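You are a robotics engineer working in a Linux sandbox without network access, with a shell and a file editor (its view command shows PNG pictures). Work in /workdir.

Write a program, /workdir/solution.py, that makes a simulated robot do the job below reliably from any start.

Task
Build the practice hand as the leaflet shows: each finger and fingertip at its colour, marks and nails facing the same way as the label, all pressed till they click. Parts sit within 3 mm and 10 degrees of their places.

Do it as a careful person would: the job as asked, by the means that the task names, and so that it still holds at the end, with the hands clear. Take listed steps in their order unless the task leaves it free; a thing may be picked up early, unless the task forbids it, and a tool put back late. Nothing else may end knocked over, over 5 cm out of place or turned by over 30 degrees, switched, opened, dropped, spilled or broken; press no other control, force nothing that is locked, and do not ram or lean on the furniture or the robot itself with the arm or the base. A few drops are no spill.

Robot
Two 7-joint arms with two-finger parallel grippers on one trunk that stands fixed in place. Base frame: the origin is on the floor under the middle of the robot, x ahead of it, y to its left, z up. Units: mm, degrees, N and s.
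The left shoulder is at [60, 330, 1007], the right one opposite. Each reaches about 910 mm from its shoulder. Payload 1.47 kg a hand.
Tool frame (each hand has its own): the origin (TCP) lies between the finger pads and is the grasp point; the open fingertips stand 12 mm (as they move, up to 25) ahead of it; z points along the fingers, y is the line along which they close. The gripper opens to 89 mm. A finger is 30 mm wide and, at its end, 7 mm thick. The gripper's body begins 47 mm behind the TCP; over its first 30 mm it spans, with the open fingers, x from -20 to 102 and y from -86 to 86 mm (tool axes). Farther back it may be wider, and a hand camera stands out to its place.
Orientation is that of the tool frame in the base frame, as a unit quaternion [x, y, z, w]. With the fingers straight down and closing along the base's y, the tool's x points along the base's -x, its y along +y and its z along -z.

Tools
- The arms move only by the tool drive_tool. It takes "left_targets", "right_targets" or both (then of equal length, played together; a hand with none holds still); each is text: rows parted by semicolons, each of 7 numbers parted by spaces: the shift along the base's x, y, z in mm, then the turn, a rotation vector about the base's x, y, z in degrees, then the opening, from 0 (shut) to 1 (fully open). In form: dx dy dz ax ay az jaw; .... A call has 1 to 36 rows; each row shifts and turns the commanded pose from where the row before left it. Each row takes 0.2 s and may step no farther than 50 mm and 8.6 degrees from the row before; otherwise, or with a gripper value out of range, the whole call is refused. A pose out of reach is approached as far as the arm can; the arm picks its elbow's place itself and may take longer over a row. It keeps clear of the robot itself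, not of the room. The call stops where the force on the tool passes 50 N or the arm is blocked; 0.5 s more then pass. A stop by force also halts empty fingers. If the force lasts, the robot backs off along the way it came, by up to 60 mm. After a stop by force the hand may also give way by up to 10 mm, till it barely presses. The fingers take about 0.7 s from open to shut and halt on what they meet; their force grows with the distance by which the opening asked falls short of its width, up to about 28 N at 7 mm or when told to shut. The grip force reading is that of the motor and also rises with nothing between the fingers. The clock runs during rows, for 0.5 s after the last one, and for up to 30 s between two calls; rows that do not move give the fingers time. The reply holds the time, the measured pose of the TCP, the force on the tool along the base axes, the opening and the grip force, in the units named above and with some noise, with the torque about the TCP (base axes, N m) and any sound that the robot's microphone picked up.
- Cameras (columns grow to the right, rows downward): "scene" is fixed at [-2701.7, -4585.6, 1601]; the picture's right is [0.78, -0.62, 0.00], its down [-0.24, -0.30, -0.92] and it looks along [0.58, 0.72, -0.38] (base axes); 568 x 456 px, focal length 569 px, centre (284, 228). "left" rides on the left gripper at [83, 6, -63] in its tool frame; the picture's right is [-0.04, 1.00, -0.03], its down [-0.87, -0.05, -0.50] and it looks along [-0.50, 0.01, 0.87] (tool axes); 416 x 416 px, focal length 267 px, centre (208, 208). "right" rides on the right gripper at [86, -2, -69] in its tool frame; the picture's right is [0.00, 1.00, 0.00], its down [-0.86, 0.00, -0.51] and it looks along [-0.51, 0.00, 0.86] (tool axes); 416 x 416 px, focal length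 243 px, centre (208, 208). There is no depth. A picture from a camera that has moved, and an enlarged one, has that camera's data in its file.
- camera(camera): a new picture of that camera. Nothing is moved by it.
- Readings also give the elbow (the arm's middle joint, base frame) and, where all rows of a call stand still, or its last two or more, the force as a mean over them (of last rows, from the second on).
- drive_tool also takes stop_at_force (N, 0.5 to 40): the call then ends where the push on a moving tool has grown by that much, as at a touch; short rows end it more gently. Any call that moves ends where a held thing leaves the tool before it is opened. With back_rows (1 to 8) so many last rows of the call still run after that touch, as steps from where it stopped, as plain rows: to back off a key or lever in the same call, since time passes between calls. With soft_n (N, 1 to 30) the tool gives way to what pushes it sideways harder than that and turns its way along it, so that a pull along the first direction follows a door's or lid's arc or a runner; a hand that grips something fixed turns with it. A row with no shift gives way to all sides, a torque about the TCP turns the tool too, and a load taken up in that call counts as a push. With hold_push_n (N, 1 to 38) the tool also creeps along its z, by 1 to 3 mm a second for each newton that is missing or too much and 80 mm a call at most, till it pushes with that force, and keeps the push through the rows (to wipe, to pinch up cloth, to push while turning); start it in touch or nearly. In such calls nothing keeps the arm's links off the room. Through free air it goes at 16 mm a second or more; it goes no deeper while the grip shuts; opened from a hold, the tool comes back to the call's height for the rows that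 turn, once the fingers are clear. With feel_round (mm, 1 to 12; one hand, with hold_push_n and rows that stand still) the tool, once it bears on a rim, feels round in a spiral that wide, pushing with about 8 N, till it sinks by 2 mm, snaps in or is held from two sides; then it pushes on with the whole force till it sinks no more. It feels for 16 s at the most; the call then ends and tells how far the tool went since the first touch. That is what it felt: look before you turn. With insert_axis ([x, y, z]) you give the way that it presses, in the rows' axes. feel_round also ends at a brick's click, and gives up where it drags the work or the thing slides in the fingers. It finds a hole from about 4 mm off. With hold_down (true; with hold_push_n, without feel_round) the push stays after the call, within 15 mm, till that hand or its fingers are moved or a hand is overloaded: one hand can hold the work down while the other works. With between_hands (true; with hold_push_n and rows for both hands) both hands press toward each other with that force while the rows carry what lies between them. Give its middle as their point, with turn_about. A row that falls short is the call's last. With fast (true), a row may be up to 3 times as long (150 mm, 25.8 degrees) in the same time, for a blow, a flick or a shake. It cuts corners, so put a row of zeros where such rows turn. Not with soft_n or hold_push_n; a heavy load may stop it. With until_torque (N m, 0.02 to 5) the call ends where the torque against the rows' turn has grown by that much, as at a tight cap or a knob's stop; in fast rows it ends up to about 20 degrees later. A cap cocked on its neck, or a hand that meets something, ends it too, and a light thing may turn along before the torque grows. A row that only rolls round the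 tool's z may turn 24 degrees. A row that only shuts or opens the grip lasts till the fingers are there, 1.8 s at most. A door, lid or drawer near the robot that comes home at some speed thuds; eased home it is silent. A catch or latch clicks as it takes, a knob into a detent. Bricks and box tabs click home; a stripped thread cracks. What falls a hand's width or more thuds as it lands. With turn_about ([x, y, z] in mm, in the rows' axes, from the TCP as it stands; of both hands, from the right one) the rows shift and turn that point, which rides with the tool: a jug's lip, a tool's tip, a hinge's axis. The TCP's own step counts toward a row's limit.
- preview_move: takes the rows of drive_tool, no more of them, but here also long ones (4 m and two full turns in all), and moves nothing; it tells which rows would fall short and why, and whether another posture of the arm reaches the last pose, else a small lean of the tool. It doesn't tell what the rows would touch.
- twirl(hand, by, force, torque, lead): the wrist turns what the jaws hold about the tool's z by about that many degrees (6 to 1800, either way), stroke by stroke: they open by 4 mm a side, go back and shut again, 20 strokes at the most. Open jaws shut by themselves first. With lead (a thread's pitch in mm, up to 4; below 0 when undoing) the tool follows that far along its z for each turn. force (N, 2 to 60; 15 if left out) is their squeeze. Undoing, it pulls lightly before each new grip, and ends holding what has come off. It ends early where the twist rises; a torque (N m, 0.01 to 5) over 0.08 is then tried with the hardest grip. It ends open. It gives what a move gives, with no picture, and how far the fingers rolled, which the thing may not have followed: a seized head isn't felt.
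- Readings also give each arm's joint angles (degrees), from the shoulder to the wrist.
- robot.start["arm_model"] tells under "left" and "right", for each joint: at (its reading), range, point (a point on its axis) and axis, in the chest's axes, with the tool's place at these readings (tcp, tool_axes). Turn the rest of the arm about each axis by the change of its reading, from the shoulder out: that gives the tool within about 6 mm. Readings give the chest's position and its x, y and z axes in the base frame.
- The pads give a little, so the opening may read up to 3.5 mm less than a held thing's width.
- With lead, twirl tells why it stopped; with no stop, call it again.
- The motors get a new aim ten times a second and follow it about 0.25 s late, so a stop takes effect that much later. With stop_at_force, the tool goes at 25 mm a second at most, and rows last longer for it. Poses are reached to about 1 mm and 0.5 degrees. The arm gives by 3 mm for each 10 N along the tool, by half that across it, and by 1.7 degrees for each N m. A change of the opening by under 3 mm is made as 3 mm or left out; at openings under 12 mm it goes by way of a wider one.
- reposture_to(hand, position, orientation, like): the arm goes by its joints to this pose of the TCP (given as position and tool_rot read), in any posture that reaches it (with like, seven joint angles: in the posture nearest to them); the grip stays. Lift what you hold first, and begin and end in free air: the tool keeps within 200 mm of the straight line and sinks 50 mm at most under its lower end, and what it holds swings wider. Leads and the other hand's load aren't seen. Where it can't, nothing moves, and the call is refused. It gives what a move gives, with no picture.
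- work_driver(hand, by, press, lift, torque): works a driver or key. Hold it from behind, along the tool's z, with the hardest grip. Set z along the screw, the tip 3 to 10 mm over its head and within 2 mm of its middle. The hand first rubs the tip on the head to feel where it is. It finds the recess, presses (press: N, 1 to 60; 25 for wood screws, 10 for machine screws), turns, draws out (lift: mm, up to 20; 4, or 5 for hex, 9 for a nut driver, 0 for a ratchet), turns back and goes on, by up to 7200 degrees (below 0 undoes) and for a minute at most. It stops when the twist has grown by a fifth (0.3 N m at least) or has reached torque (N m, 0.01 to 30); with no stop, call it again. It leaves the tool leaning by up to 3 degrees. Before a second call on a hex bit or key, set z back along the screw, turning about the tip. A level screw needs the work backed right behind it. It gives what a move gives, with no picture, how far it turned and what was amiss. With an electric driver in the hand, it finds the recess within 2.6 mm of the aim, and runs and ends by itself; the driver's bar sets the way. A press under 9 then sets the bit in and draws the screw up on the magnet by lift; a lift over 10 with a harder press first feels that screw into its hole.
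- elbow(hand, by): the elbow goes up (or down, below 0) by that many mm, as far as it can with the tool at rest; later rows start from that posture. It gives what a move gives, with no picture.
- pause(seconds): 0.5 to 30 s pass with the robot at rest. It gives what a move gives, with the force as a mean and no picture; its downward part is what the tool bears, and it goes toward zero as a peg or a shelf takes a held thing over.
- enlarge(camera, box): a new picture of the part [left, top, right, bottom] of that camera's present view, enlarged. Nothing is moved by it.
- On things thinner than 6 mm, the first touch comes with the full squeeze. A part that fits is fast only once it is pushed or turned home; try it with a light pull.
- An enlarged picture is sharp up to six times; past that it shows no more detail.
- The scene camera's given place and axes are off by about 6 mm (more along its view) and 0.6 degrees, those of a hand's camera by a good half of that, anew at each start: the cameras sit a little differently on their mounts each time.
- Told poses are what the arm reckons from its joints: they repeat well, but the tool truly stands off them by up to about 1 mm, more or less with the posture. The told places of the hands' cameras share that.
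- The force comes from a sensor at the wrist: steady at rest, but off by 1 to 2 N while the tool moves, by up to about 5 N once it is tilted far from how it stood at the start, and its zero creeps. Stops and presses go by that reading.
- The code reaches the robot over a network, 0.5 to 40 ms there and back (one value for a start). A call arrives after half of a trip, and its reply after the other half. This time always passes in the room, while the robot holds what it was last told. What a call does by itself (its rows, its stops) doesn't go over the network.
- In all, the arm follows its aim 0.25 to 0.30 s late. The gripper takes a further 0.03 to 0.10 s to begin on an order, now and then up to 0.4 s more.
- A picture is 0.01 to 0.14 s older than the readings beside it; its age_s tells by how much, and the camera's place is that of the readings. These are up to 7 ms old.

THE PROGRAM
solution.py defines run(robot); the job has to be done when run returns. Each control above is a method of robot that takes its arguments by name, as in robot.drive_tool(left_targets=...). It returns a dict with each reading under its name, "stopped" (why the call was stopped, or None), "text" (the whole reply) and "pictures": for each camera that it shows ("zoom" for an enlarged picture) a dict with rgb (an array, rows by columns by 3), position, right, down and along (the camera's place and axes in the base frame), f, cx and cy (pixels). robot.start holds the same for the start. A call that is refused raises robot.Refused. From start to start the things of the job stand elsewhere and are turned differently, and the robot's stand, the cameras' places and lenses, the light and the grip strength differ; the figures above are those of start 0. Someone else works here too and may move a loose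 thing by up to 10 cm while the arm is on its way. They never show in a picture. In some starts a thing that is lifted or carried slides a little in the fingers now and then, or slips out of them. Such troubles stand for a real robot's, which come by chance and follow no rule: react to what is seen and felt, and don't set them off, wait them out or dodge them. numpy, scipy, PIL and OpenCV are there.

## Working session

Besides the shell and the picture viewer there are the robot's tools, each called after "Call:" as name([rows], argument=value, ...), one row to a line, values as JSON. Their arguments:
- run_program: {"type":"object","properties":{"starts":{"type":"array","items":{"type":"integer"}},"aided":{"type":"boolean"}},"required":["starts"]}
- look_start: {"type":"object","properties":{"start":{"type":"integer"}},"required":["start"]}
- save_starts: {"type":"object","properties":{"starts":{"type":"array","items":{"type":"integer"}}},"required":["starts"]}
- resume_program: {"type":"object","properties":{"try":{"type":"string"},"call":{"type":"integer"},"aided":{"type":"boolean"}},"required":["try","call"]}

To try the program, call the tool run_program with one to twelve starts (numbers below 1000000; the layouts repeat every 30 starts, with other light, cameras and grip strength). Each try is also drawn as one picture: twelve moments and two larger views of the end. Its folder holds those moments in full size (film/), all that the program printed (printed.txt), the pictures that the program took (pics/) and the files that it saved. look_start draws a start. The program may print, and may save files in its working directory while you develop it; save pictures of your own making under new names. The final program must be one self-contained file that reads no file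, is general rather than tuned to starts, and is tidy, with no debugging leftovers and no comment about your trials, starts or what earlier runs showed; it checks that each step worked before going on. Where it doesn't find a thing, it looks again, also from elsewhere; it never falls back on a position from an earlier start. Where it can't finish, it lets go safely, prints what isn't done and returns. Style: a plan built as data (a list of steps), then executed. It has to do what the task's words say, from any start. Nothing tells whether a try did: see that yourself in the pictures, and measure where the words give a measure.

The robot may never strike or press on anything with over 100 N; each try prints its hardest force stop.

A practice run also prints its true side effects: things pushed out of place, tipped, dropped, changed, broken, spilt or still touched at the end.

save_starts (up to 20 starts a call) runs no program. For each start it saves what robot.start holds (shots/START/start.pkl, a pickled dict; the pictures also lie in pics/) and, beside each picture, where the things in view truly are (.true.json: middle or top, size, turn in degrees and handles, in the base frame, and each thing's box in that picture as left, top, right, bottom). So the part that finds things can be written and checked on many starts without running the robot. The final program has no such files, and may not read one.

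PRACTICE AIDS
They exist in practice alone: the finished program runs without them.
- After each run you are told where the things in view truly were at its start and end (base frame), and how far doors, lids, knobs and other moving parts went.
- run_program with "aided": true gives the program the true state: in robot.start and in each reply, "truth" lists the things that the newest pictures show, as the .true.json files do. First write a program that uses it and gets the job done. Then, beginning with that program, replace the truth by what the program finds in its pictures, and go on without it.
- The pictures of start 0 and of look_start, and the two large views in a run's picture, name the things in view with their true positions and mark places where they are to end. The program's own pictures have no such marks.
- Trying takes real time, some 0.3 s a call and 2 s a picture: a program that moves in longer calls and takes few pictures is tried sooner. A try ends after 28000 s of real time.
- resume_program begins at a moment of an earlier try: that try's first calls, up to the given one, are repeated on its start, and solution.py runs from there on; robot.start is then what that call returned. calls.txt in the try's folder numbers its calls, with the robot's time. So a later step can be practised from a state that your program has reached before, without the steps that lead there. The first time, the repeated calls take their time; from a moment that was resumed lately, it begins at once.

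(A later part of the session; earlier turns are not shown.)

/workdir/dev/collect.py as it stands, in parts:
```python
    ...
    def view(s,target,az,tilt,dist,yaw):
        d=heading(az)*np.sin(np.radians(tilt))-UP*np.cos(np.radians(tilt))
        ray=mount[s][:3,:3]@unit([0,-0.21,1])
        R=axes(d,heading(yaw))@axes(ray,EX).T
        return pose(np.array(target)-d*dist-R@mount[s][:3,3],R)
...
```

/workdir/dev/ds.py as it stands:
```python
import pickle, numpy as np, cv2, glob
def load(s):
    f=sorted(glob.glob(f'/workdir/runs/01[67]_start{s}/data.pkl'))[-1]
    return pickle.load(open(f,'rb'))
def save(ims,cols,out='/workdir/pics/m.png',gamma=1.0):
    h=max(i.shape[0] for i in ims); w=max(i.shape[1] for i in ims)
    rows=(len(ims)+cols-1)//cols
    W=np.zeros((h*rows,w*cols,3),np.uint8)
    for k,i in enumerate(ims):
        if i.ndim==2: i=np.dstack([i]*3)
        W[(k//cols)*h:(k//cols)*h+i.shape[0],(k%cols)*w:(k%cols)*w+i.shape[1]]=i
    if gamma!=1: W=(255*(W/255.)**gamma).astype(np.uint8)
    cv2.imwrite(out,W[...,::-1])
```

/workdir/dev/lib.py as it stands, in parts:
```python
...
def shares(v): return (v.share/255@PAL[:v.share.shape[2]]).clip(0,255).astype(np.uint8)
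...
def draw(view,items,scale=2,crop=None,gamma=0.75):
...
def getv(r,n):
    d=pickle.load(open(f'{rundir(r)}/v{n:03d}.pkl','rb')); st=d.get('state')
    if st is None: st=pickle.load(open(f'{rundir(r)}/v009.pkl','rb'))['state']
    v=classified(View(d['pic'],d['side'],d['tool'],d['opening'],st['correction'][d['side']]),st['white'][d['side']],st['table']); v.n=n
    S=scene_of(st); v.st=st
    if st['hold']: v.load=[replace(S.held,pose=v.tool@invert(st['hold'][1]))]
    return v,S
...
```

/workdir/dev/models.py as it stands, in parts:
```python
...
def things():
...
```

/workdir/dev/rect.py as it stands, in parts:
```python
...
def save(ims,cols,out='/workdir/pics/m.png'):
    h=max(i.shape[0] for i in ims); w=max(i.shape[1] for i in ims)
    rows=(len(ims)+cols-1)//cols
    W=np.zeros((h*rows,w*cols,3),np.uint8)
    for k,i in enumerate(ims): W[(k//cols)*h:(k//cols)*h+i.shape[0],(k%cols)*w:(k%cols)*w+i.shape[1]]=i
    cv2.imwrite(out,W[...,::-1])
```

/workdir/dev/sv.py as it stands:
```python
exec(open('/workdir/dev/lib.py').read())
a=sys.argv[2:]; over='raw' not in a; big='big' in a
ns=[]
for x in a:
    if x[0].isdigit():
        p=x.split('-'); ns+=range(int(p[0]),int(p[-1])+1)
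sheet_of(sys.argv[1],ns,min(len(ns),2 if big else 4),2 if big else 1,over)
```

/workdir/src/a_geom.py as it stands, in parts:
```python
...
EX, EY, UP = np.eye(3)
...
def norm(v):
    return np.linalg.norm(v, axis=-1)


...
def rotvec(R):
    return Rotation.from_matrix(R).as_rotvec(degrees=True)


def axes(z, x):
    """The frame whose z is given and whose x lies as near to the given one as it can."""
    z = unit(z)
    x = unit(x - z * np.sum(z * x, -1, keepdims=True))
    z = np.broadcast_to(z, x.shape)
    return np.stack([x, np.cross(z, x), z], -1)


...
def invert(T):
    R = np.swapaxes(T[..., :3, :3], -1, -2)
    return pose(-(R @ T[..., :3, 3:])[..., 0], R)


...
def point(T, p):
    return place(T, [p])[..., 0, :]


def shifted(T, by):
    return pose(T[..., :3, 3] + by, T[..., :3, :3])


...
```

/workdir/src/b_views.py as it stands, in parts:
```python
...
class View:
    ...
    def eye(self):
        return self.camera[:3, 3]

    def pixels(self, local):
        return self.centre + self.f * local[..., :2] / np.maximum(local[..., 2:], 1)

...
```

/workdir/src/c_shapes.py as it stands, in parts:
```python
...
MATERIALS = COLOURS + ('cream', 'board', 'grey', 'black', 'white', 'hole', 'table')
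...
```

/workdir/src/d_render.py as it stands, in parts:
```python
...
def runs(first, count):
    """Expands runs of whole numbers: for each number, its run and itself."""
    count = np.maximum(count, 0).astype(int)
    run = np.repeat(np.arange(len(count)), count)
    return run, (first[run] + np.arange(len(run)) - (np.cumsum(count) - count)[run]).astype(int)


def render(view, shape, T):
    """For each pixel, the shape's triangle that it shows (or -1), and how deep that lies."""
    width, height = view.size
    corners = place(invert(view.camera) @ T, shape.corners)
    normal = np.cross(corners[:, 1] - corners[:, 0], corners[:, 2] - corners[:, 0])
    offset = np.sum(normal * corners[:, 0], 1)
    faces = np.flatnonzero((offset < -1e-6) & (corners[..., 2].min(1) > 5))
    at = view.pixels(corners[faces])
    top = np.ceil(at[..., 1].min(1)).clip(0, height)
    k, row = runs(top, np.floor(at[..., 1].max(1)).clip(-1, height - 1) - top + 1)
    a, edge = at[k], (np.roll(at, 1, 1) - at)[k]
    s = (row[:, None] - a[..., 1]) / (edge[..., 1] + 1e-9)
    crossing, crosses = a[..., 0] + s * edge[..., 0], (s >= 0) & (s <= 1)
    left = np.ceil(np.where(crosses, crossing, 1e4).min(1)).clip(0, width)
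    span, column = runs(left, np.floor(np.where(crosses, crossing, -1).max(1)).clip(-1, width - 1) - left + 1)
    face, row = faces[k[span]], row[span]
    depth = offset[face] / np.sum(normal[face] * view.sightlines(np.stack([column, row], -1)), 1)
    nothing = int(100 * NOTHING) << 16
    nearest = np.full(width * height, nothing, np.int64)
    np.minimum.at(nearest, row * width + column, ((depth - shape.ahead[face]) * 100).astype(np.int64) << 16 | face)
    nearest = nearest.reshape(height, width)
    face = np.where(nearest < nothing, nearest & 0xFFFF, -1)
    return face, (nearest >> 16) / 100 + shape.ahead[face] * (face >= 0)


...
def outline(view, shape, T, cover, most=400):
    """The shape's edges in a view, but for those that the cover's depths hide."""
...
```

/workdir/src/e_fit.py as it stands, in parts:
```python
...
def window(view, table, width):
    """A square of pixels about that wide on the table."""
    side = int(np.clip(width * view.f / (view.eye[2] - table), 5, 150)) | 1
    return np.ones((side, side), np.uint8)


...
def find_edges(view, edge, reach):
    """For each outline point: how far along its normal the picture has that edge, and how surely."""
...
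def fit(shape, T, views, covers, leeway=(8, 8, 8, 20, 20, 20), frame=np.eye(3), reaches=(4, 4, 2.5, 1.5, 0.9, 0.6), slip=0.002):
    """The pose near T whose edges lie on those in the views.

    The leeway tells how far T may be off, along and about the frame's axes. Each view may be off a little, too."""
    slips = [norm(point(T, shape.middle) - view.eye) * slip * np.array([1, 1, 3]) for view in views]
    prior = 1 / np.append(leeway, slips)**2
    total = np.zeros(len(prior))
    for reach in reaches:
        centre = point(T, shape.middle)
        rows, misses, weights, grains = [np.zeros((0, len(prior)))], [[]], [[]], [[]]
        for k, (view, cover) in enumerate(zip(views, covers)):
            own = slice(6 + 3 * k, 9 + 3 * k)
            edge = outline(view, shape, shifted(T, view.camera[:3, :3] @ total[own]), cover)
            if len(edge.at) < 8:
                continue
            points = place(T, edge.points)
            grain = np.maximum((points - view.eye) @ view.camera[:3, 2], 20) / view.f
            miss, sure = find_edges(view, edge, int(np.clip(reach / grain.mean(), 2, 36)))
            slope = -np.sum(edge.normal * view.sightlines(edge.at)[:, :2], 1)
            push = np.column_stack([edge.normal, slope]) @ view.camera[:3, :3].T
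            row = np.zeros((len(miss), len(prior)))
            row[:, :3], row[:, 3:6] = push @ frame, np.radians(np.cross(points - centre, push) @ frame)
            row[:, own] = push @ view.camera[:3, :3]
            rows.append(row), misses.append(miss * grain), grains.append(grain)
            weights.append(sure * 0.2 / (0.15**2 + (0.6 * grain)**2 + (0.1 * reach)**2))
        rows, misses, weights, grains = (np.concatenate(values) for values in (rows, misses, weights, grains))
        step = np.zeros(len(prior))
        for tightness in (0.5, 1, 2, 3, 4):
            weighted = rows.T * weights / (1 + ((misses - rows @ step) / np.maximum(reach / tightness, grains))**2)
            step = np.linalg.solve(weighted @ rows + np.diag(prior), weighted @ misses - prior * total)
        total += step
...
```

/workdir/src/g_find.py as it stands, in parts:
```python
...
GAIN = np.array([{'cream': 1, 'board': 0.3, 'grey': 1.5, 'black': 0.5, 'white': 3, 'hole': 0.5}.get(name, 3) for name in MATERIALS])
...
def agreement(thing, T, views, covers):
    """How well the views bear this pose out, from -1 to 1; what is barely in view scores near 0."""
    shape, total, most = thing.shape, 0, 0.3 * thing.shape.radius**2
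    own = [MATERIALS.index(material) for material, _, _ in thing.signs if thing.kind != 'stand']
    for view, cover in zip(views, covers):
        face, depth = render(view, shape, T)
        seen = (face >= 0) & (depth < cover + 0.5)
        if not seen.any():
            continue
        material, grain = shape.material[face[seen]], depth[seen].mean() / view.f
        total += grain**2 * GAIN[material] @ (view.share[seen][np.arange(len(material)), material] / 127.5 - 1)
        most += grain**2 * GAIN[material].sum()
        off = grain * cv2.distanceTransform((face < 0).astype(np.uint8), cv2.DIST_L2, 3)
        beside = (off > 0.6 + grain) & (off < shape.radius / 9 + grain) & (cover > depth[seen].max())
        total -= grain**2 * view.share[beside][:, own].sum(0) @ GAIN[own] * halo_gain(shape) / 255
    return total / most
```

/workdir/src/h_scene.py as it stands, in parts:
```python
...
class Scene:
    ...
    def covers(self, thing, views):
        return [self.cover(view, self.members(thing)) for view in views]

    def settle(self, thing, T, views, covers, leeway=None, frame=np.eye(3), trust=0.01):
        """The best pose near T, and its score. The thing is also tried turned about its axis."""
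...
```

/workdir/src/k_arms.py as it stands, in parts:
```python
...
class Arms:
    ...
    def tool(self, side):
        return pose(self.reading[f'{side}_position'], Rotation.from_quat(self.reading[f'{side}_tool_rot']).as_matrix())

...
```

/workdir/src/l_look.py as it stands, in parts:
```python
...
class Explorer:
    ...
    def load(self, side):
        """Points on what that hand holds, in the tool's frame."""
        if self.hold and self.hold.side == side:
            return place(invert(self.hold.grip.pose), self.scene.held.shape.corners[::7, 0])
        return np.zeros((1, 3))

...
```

View /workdir/pics/m.png

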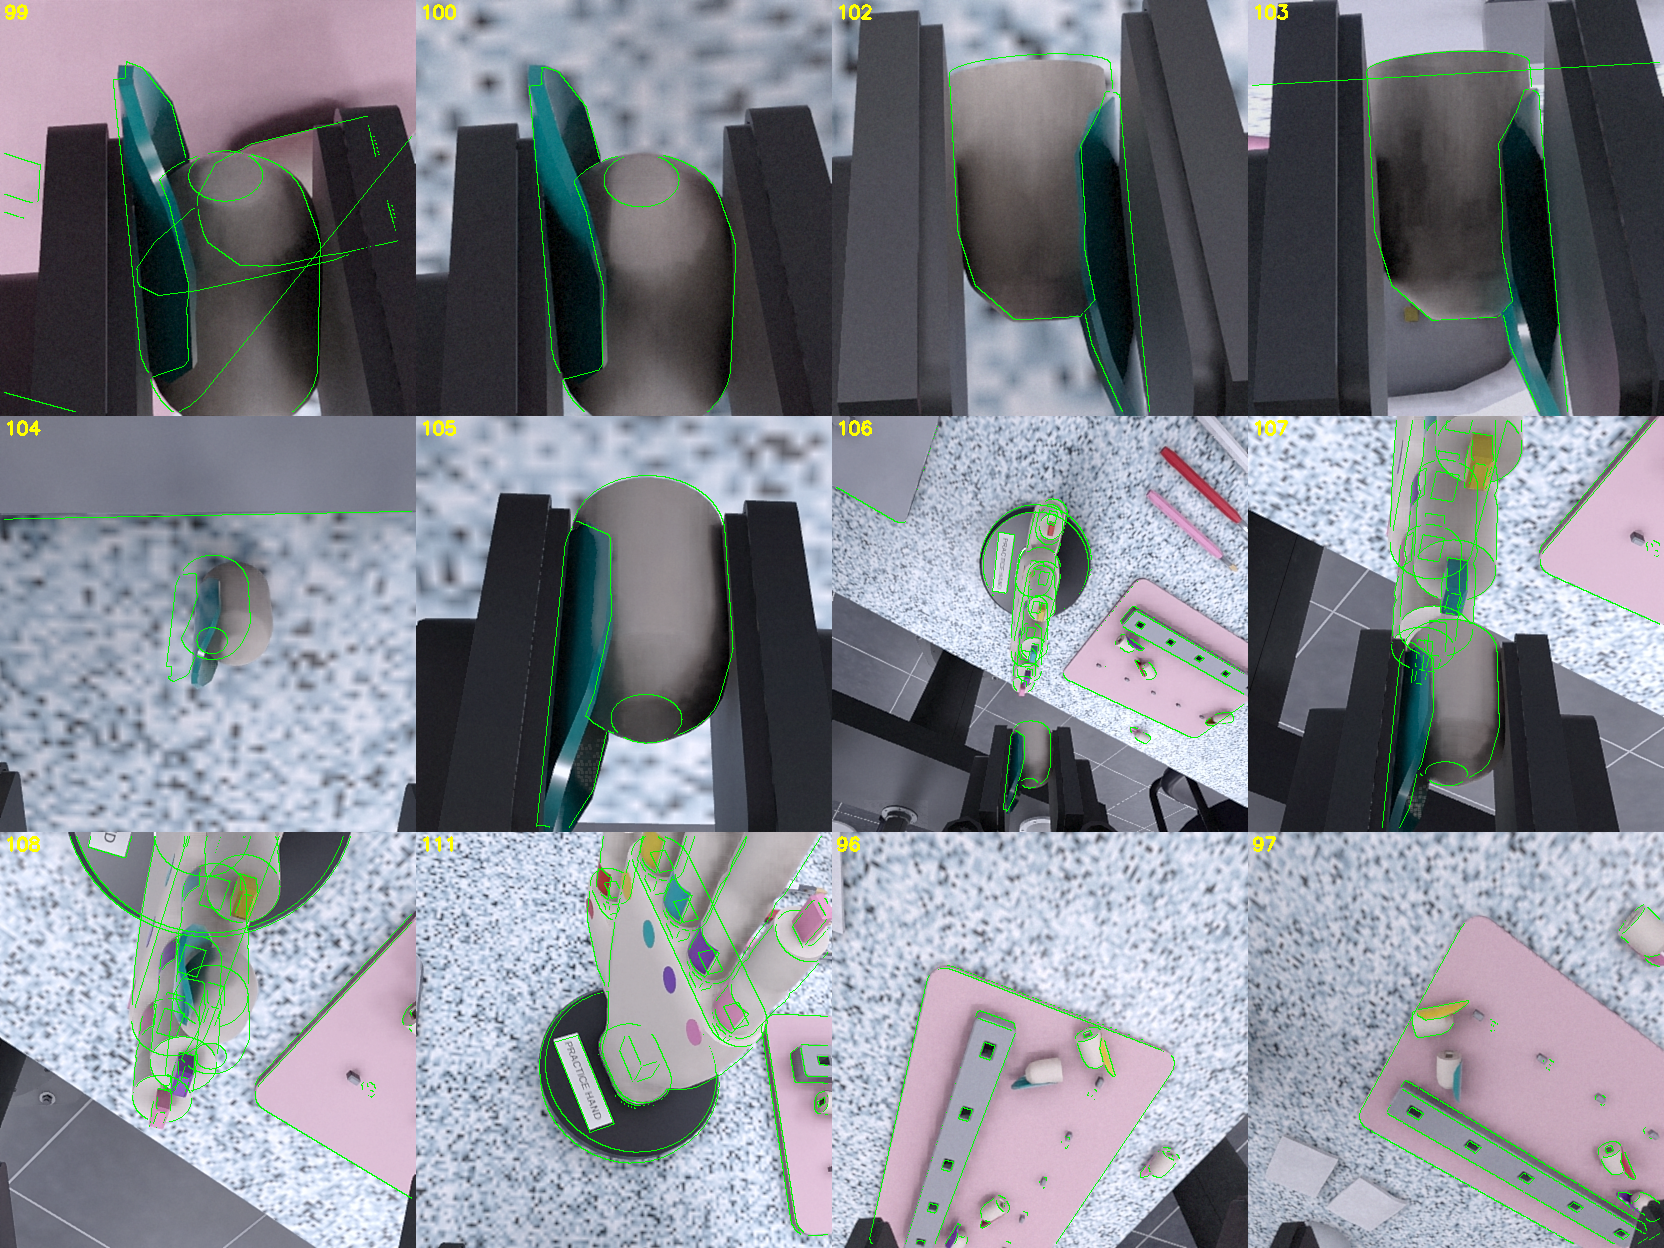

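```bash
cd /workdir && export OMP_NUM_THREADS=1 OPENBLAS_NUM_THREADS=1 && sed -n 26,89p runs/021_start61/log.txt | cut -c1-130; python3 dev/sv.py 61 15-26
```

```text
   86 c36  HUNT pink tip [ 594.  -172.3  770.2]
  127 c42   see v17 pink tip 0.49  [ 476.1 -244.8  769.1] z[ -4 100   1] yaw-178
  127 c42 PART palm
  127 c42  grip left w56 lean 35 twist -122 padend [-0.  -2.6  5.6] total 6.8
  144 c46   see v18 palm 0.60  d[ 1.   1.8 -0.7] r[-0.6 -0.2  1.3]
  144 c46  grip left w56 lean 34 twist -122 padend [-0.  -2.6  5.6] total 6.7
  147 c48   jaw 72 -> 72.0 F [ 0.  -1.6  0.1]
  152 c49   feel None {'beyond': 0} off [-0.1 -1.1  0.9] F [-0.1 -1.4  0.3]
  155 c51   jaw 0 -> 56.0 F [ 0.8 -1.4 -0.1]
  158 c54   inhand v19 0.49 d[-0.3  0.3  1.1] r[ 0.2  0.5 -1.2]
  158 c54  next spot [560.  200.  766.8] z[  0   0 100] yaw120 lean 60 twist 47 cam high
  165 c56   inhand v20 0.52 d[ 0.3 -0.   0. ] r[ 0.   0.2 -0.4]
  168 c57   feel 2.8 {'beyond': 8, 'slow': 10} off [ 0.  -0.1  2.8] F [-0.4 -2.  -0.3]
  170 c58   jaw 72 -> 71.6 F [-0.5 -1.9 -0.9]
  172 c59  grip left w29 lean 0 twist -46 padend [ 5.  -0.  87.7] total 0.6
  178 c61   see v21 palm -0.53 REJECTED d[ 0.9 -2.9 -0.1] r[-2.9 -1.8  1.8]
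  178 c61  HUNT palm [568.2 185.8 822.8]
  190 c67   see v24 palm 0.85  [577.  195.8 782.3] z[ 92 -40   2] yaw66
  190 c67  grip left w56 lean 32 twist -13 padend [0.  1.4 7.9] total 9.2
  198 c69   see v25 palm 0.73  d[-0.3  0.3  0.1] r[-0.2  0.1  0. ]
  198 c69  grip left w56 lean 31 twist -12 padend [-0.  -2.6  5.6] total 7.1
  201 c71   jaw 61 -> 60.4 F [-0.5  1.1  0.8]
  207 c72   feel -0.7 {'beyond': np.float64(3.9048293832236345)} off [ 0.3  0.6 -0.7] F [-0.3  0.9  1.4]
  209 c74   jaw 0 -> 56.0 F [-0.5  0.8  1.3]
  212 c77   inhand v26 0.51 d[-0.2 -0.4  1. ] r[ 0.   0.6 -0. ]
  212 c77  next spot [560.  200.  766.8] z[  0   0 100] yaw120 lean 60 twist 46 cam high
  218 c79   inhand v27 0.52 d[0.  0.1 0. ] r[ 0.1 -0.2  0.3]
  222 c80   feel 2.0 {'beyond': 8, 'slow': 10} off [ 0.2 -0.   2. ] F [-0.2 -1.9 -0.3]
  223 c81   jaw 72 -> 72.4 F [-0.2 -1.9 -1.2]
  225 c82  grip left w29 lean 0 twist -46 padend [ 5.  -0.  87.7] total 0.6
  231 c84   see v28 palm -0.61 REJECTED d[11.   5.6  3.3] r[  13.6    3.6 -175.5]
  231 c84  HUNT palm [568.2 185.8 822.8]
  244 c90   see v31 palm 0.85  [590.7 198.2 782.5] z[ 87 -50   2] yaw60
  244 c90  grip left w56 lean 32 twist -19 padend [0.  1.4 7.9] total 9.8
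  252 c92   see v32 palm 0.73  d[0.1 0.3 0.2] r[-0.1 -0.1  0.1]
  252 c92  grip left w56 lean 31 twist -19 padend [-0.  -2.6  5.6] total 7.6
  255 c94   jaw 61 -> 60.8 F [-0.3  0.9  0.9]
  261 c95   feel -1.2 {'beyond': np.float64(4.220864527715103)} off [ 0.1  0.2 -1.2] F [-0.5  1.2  1.3]
  263 c97   jaw 0 -> 56.0 F [-0.9  1.3  1. ]
  266 c100   inhand v33 0.50 d[-0.1 -0.8  1.5] r[-0.2  0.3  0.3]
  266 c100  next spot [560.  200.  766.8] z[  0   0 100] yaw120 lean 60 twist 46 cam high
  272 c102   inhand v34 0.52 d[ 0.  -0.1 -0. ] r[ 0.  -0.   0.1]
  276 c103   feel 2.6 {'beyond': 8, 'slow': 10} off [-0.4  0.2  2.6] F [-0.2 -2.2 -0.4]
  277 c104   jaw 72 -> 72.0 F [-0.4 -2.2 -1.3]
  279 c105  grip left w29 lean 0 twist -46 padend [ 5.  -0.  87.7] total 0.6
  285 c107   see v35 palm -0.00 REJECTED d[-7.  10.8  1. ] r[  2.7  -5.1 174. ]
  285 c107  HUNT palm [568.2 185.8 822.8]
  298 c113   see v38 palm 0.67  [550.  197.6 760.7] z[  0  -1 100] yaw104
  298 c113  grip left w29 lean 0 twist 119 padend [ 5.  -0.  87.7] total 0.6
  302 c115   see v39 palm 0.41  d[ 0.1  0.3 -1.1] r[ 0.3 -0.3 -0. ]
  302 c115  grip left w29 lean 1 twist 119 padend [ 5.  -0.  87.7] total 0.6
  305 c117   jaw 45 -> 44.8 F [ 0.5 -0.4 -0.1]
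  310 c118   feel None {'beyond': 0} off [ 0.3 -0.4 -0.5] F [ 0.2 -0.2  0. ]
  313 c120   jaw 0 -> 28.4 F [ 0.1 -0.1 -0.2]
  315 c123   inhand v40 0.36 d[ 0.2 -1.   1.4] r[-0.8 -0.5  0.2]
  315 c123  next home [607.1  75.4 785.2] z[  0   0 100] yaw-156 lean 1 twist -131 cam low
  325 c126   see v41 stand 0.46  d[0.7 0.2 0. ] r[0. 0. 0.]
  327 c128   inhand v42 0.41 d[0.2 0.  0.6] r[0.1 1.  0.3]
  327 c128   refine stand d[0.  0.1 0.1] r[ 0.   0.2 -0. ]
  332 c130   feel 18.2 {'beyond': 2, 'slow': 30} off [-0.8 -0.5 18.2] F [-0.1 -0.2 -1.9]
  335 c131   push 7  moved [  0.2  -0.6 -16.9] 0.5deg F [-0.3 -0.8  5.4] op 28.4
  338 c132   push 16  moved [ 0.2 -0.4 -0.1] 0.0deg F [-1.2  0.  14.7] op 28.4
  338 c133    ! ['heard: snap']
  341 c133   push 25  moved [-0.7  0.1 -0.9] 0.0deg F [ 1.1 -0.9 21.9] op 28.4
```

View /workdir/pics/m.png

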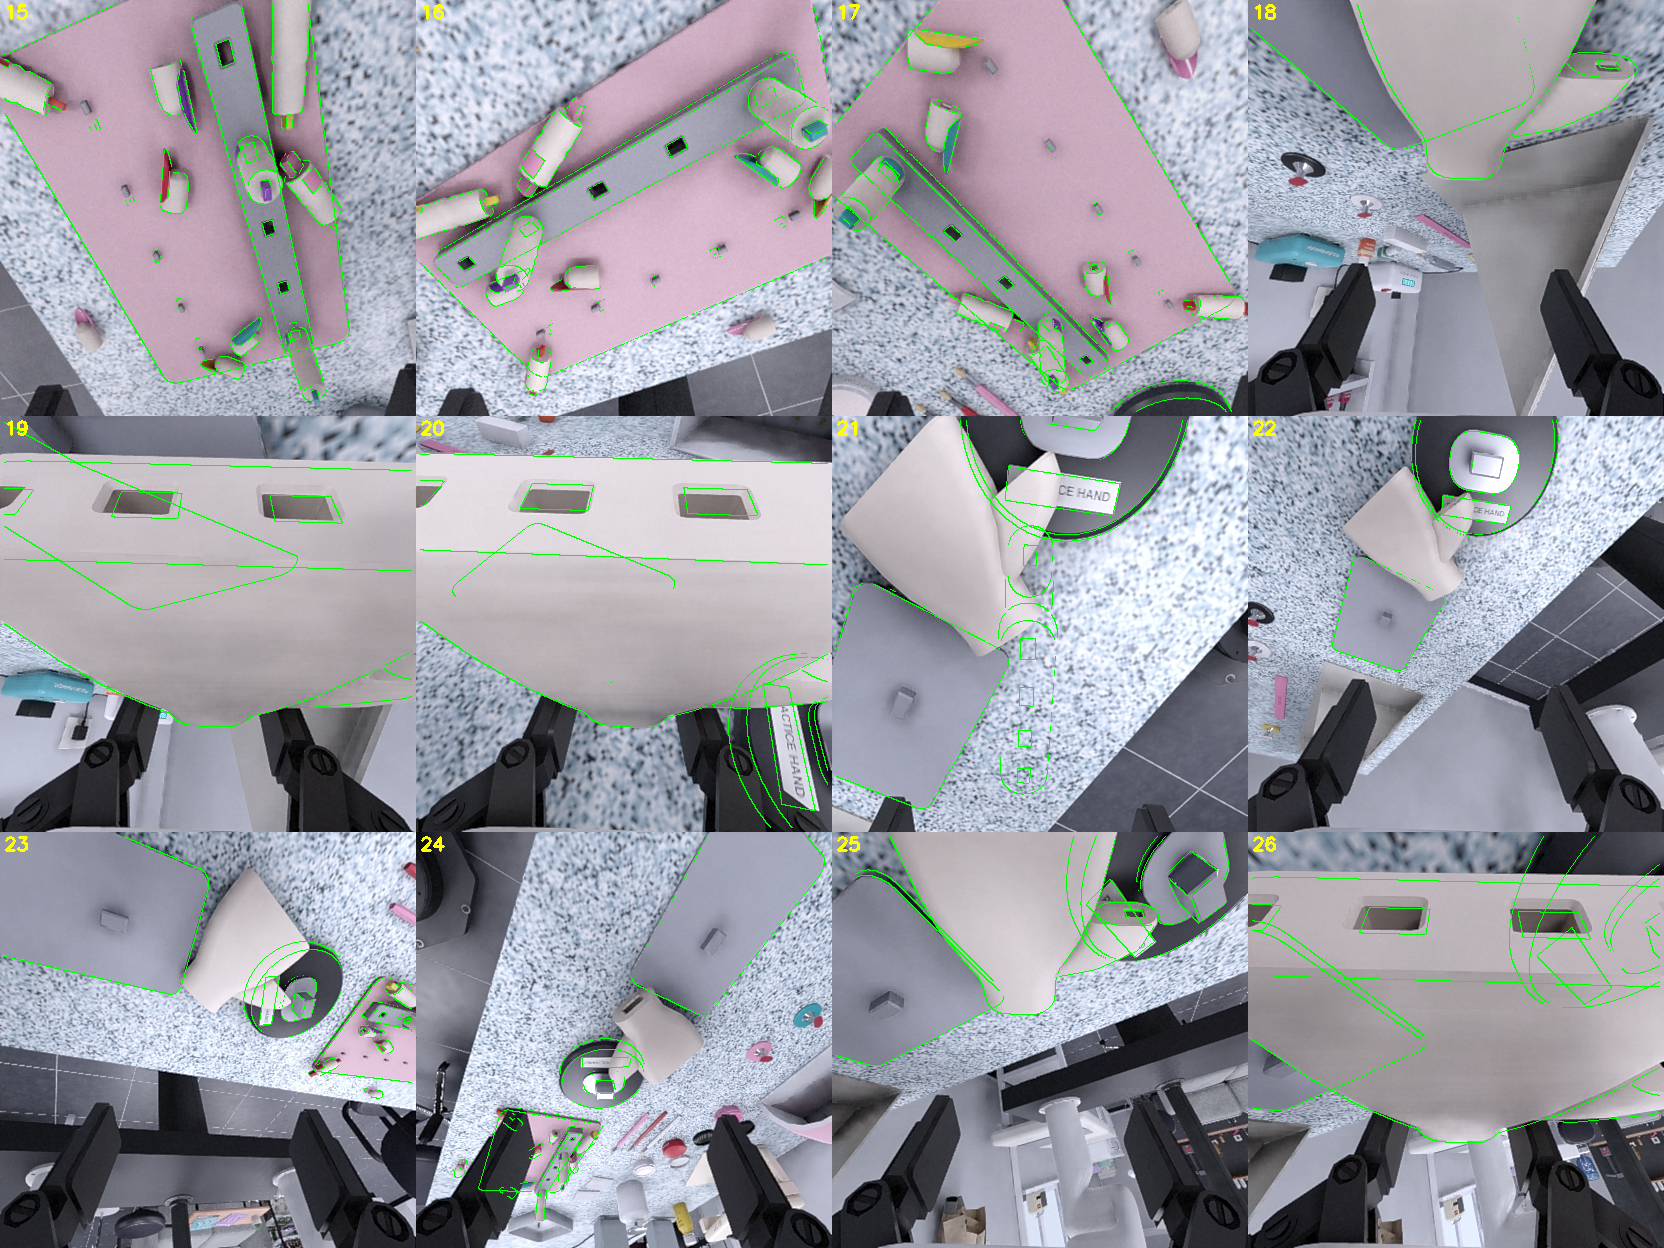

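```bash
cd /workdir && export OMP_NUM_THREADS=1 OPENBLAS_NUM_THREADS=1 && sed -n 420,430p runs/021_start61/calls.txt | cut -c1-120; cat > /tmp/a.py <<'EOF'
exec(open('/workdir/dev/lib.py').read())
ims=[]
for n in (52,67,81,71,73,60):
    v,S=getv('61',n)
    im=draw(v,[(t.shape,t.pose) for t in [S.things['rack']]+v.load],1); cv2.putText(im,str(n),(4,18),0,.6,(255,255,0),2)
    ims+=[im,shares(v)]
save(ims,4)
EOF
python3 /tmp/a.py
```

```text
420 1015.7 s drive_tool
421 1017.0 s drive_tool
422 1018.6 s drive_tool
423 1018.6 s enlarge
424 1024.8 s drive_tool
425 1024.8 s enlarge
426 1027.3 s drive_tool
427 1027.3 s enlarge
428 1029.0 s drive_tool
429 1031.8 s drive_tool
430 1034.8 s drive_tool
```

View /workdir/pics/m.png

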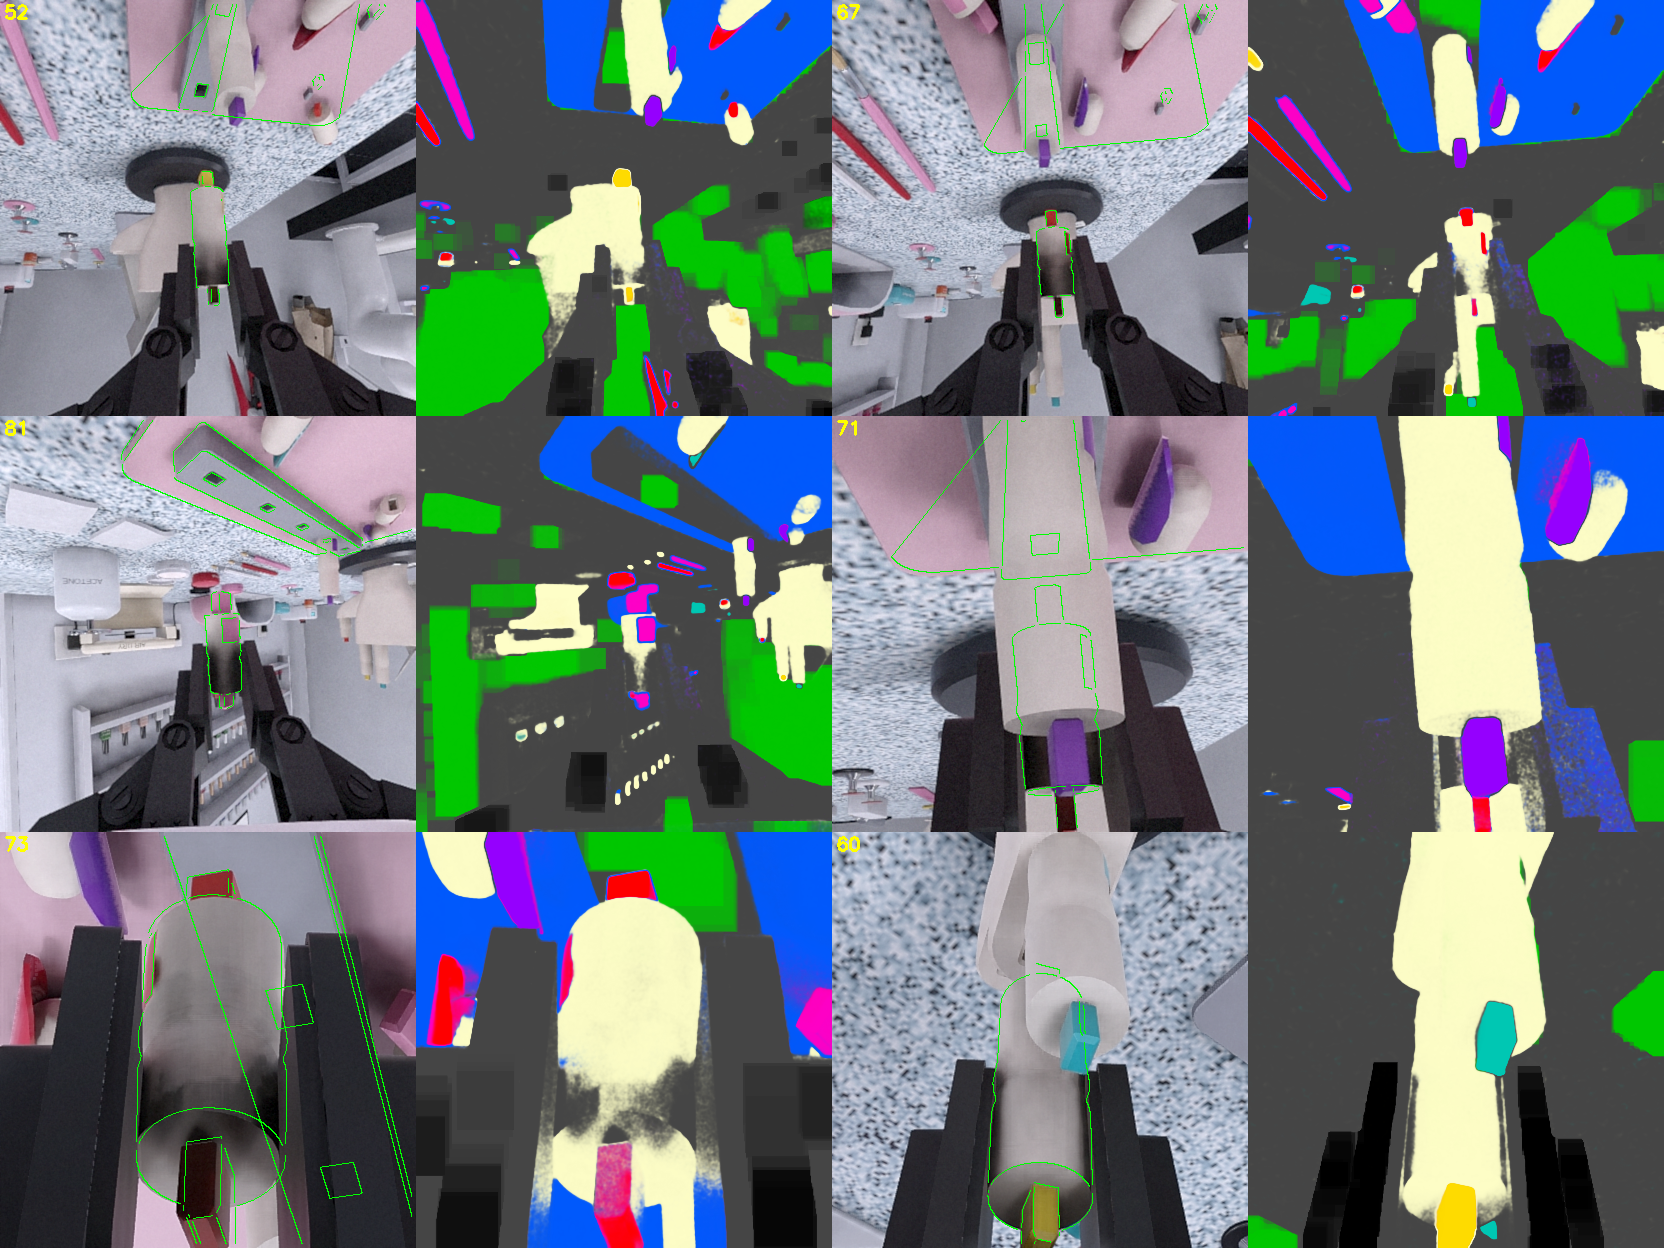

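```bash
cd /workdir && export OMP_NUM_THREADS=1 OPENBLAS_NUM_THREADS=1 && cat > dev/ed.py <<'EOF'
import glob
def sub(f,a,b):
    f=glob.glob(f'/workdir/src/{f}_*.py')[0] if len(f)==1 else f
    s=open(f).read(); assert s.count(a)==1,(f,s.count(a),a[:60]); open(f,'w').write(s.replace(a,b))
def span(f,a,z,b):
    "replace from a up to (not including) z"
    f=glob.glob(f'/workdir/src/{f}_*.py')[0] if len(f)==1 else f
    s=open(f).read(); assert s.count(a)==1,(f,s.count(a),a[:60]); i=s.index(a); j=s.index(z,i+1) if z else len(s); open(f,'w').write(s[:i]+b+s[j:])
EOF
cp -r src /tmp/src_old; cat > /tmp/e.py <<'EOF'
exec(open('/workdir/dev/ed.py').read())
span('d',"    faces = np.flatnonzero((offset","    span, column",'''    faces = np.flatnonzero((offset < -1e-6) & (corners[..., 2].max(1) > 5))
    corners = corners[faces]
    rows = np.where(corners[..., 2].min(1, keepdims=True) > 1, view.pixels(corners)[..., 1], (0, 0, height))
    top = np.ceil(rows.min(1)).clip(0, height)
    k, row = runs(top, np.floor(rows.max(1)).clip(-1, height - 1) - top + 1)
    across, down, along = np.moveaxis(np.cross(corners, np.roll(corners, 1, 1))[k], -1, 0)
    crossing = view.centre[0] - (down * (row[:, None] - view.centre[1]) + along * view.f) / (across + 1e-12)
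    left = np.ceil(np.where(across >= 0, crossing, 0).max(1)).clip(0, width)
    right = np.floor(np.where(across < 0, crossing, width).min(1)).clip(-1, width - 1)
''')
sub('d',"runs(left, np.floor(np.where(crosses, crossing, -1).max(1)).clip(-1, width - 1) - left + 1)","runs(left, right - left + 1)")
sub('e',"width * view.f / (view.eye[2] - table), 5, 150","width * view.f * np.clip(-1.15 * view.camera[2, 2], 0.35, 1) / (view.eye[2] - table), 5, 150")
span('e',"    The leeway tells how far T","    total = np.zeros",'''    The leeway tells how far T may be off, along and about the frame's axes. Each view may be off a little, too,
    and more so along its line of sight, because the shape's size is not known exactly."""
    sights = [point(T, shape.middle) - view.eye for view in views]
    prior = 1 / np.append(leeway, [norm(sight) * np.array([slip, slip, 0.8 / shape.radius]) for sight in sights])**2
''')
sub('e',"own = slice(6 + 3 * k, 9 + 3 * k)","own, sight = slice(6 + 3 * k, 9 + 3 * k), axes(sights[k], view.camera[:3, 0])")
sub('e',"shifted(T, view.camera[:3, :3] @ total[own])","shifted(T, sight @ total[own])")
sub('e',"row[:, own] = push @ view.camera[:3, :3]","row[:, own] = push @ sight")
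sub('g',"        total += grain**2 * GAIN[material] @ (view.share[seen][np.arange(len(material)), material] / 127.5 - 1)\n",
"""        shares = view.share[seen]
        shade = shares[:, MATERIALS.index('black')] / 2
        total += grain**2 * GAIN[material] @ (np.maximum(shares[np.arange(len(material)), material], shade) / 127.5 - 1)
""")
sub('g',"what is barely in view scores near 0","what is barely in view, or in deep shade, scores near 0")
EOF
python3 /tmp/e.py; cat > /tmp/a.py <<'EOF'
exec(open('/workdir/dev/lib.py').read())
np.set_printoptions(precision=1)
def _d(A,B): D=invert(A)@B; return 'd%s r%s'%(D[:3,3],rotvec(D[:3,:3]))
for n in (52,67,81):
    v,S=getv('61',n); r=S.things['rack']; T,q=S.settle(r,r.pose,[v],S.covers(r,[v])); print(n,round(q,2),_d(r.pose,T))
ims=[]
for n in (44,48,51,58,60,63,66,71,73,76,80,87,91,99,102,105):
    v,S=getv('61',n); h=S.held; T0=v.load[0].pose
    frame=axes(v.tool[:3,1],UP)
    out=[]
    for lee in ((1,1,.5,8,8,3),(3,.7,.5,8,8,4)):
        T,q=S.settle(h,T0,[v],S.covers(h,[v]),lee,frame,trust=.05); out+=['%.2f'%q,_d(T0,T)]
    print(n,h.name,*out); ims.append(draw(v,[(h.shape,T)],1))
save(ims,4)
EOF
python3 /tmp/a.py
```

```text
52 0.27 d[-1.5 -0.2 -0.3] r[-0.   0.   0.1]
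67 0.29 d[-0.4  0.1 -0.1] r[-0.  -0.  -0.2]
81 0.28 d[-0.7  0.4 -0.8] r[0.  0.  0.1]
44 teal finger 0.49 d[-0.5 -0.5 -0.3] r[-0.8  0.1 -0.3] 0.49 d[-0.2 -0.5 -0.8] r[-0.8  0.1 -0.6]
48 yellow finger 0.51 d[-0.   0.   0.4] r[ 0.1  0.3 -2.1] 0.50 d[0.5 0.1 0.2] r[ 0.2  0.1 -2.3]
51 yellow finger 0.56 d[-0.1 -0.4  0.5] r[-0.4 -0.4 -0.8] 0.57 d[-1.  -0.6  0.3] r[-0.3 -0.7 -0.9]
58 yellow finger 0.62 d[-0.2  0.1  0.3] r[0.1 0.  0.4] 0.62 d[-0.   0.2  0.5] r[ 0.1  0.1 -0.3]
60 yellow finger 0.46 d[-2.5  0.5  0.4] r[ 0.6  2.1 -0.5] 0.47 d[-0.8  0.1  0.7] r[ 0.   1.  -0.2]
63 red finger 0.59 d[-0.3 -0.3  0.6] r[-0.  -1.3  1.7] 0.59 d[-0.7 -0.4  0.1] r[ 0.  -1.3  1.8]
66 red finger 0.48 d[-0.1  0.2  0.4] r[ 0.4 -0.6  0.6] 0.50 d[-1.   0.1  0.2] r[ 0.4 -0.6  0.4]
71 red finger 0.01 d[0.2 0.3 0.7] r[ 0.5 -1.4 -0.6] 0.02 d[0.  0.1 0.9] r[ 0.3 -0.1  0.9]
73 red finger 0.36 d[-0.   0.5  0.1] r[2.  1.1 2. ] 0.37 d[-0.   0.5  0.3] r[1.9 0.5 1.2]
76 red finger 0.38 d[-0.1 -0.1  0.1] r[0.3 0.9 1.4] 0.37 d[-0.3 -0.1  0.2] r[0.4 1.3 1.7]
80 pink finger 0.67 d[-0.  -0.5 -0.8] r[-1.1 -0.1  0.5] 0.67 d[-0.  -0.5 -0.7] r[-0.9  0.1  0.7]
87 pink finger 0.51 d[-0.4  0.  -0.4] r[ 0.   0.5 -0.8] 0.51 d[-0.2  0.  -0.7] r[ 0.   0.7 -0.9]
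91 purple finger 0.50 d[-0.3  0.1 -0.2] r[ 0.1  0.4 -0.3] 0.51 d[-0.1  0.1 -0.4] r[ 0.1  0.4 -0.6]
99 teal tip 0.45 d[-0.2  0.1 -0.1] r[-0.8  1.7  0.9] 0.45 d[0.2 0.  0. ] r[-1.   1.1  0.9]
102 teal tip 0.47 d[-0.2  0.4  0.3] r[ 0.   0.2 -0.1] 0.48 d[-1.2  0.4  0.3] r[-0.   0.5  0. ]
105 teal tip 0.42 d[-1.6 -0.5 -0.6] r[ 1.   5.7 -7.7] 0.44 d[-1.5 -0.9 -0.5] r[-0.3  5.8 -8.7]
```

View /workdir/pics/m.png

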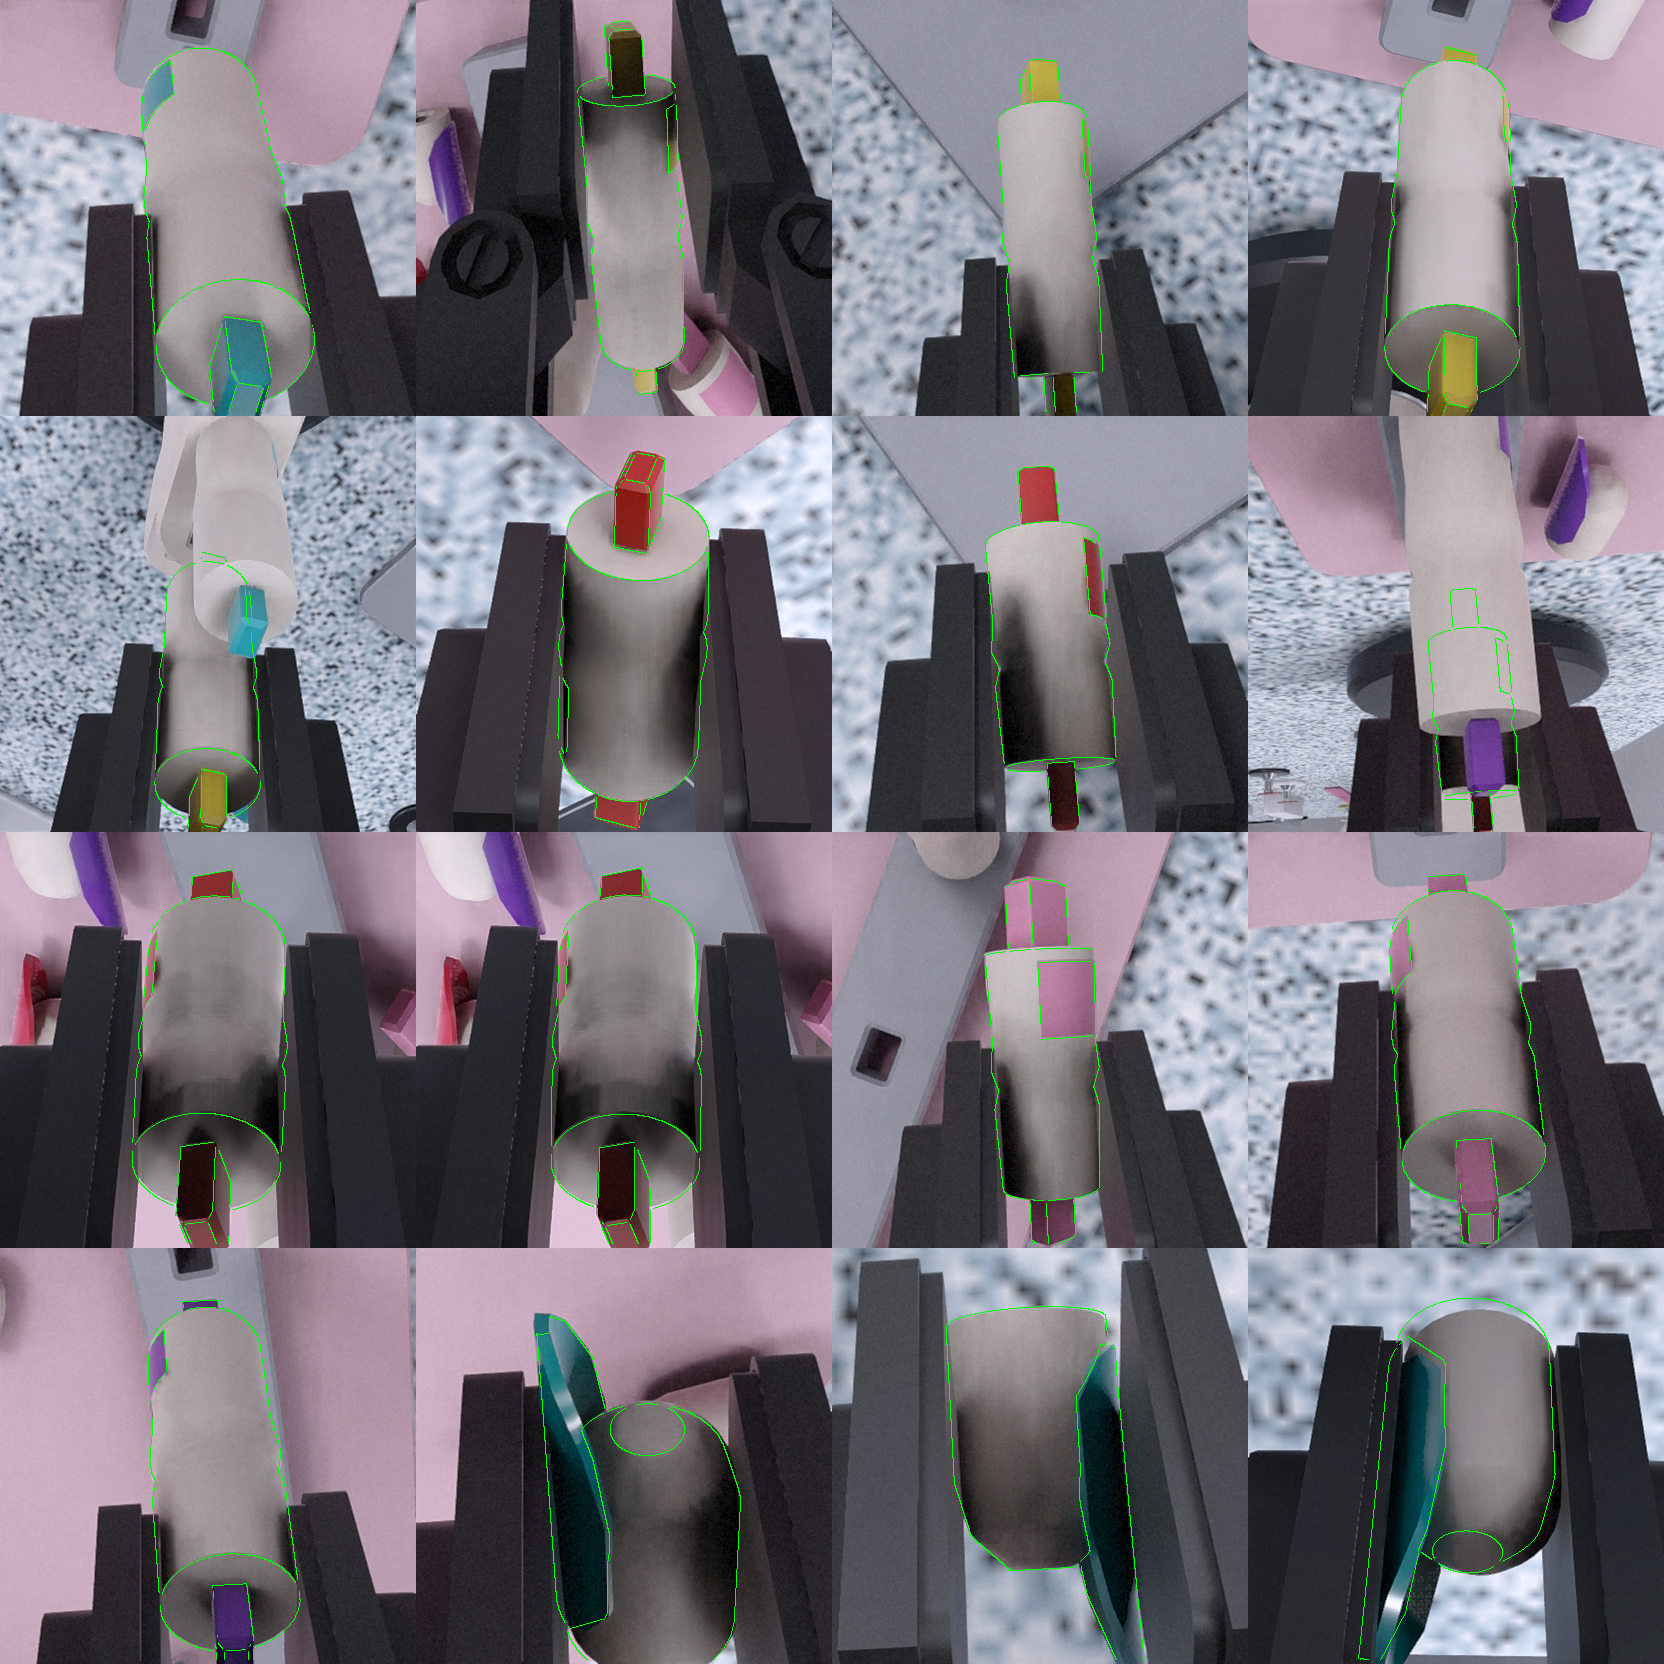

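```bash
cd /workdir && export OMP_NUM_THREADS=1 OPENBLAS_NUM_THREADS=1 && cat >> dev/lib.py <<'EOF'
def _d(A,B):
    D=invert(A)@B
    with np.printoptions(precision=1): return 'd%s r%s'%(D[:3,3],rotvec(D[:3,:3]))
EOF
cat > /tmp/a.py <<'EOF'
exec(open('/workdir/dev/lib.py').read())
v,S=getv('61',105); h=S.held; T0=v.load[0].pose; C=S.covers(h,[v]); frame=axes(v.tool[:3,1],UP); lee=(1,1,.5,8,8,3)
print(agreement(h,T0,[v],C)); ims=[]
for re in ((4,),(4,4),(4,4,2,2,1.2,.7),(1.2,.7,.5)):
    T=fit(h.shape,T0,[v],C,lee,frame,re); print(re,_d(T0,T),agreement(h,T,[v],C))
for reach in (36,10):
    im=draw(v,[],2,gamma=.5); e=outline(v,h.shape,T0,C[0]); m,s=find_edges(v,e,reach)
    for a,n,mm,ss in zip(e.at,e.normal,m,s):
        cv2.line(im,tuple(int(x) for x in (a+.5)*2),tuple(int(x) for x in (a+n*mm+.5)*2),(int(min(255,500*ss)),255-int(min(255,500*ss)),0),1)
    ims.append(im)
save(ims,2)
EOF
python3 /tmp/a.py
```

```text
0.4789316887580537
(4,) d[-1.5 -0.9 -0.3] r[-1.5  5.6 -3.7] 0.468895560621409
(4, 4) d[-1.3 -0.7 -0.5] r[-0.6  4.9 -5.9] 0.4552303958566721
(4, 4, 2, 2, 1.2, 0.7) d[-0.6 -0.8 -0.3] r[-0.1  2.7 -8.2] 0.45730633940666277
(1.2, 0.7, 0.5) d[ 0.4 -0.1  0.1] r[-0.9 -1.2 -0.5] 0.4981963271896329
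```

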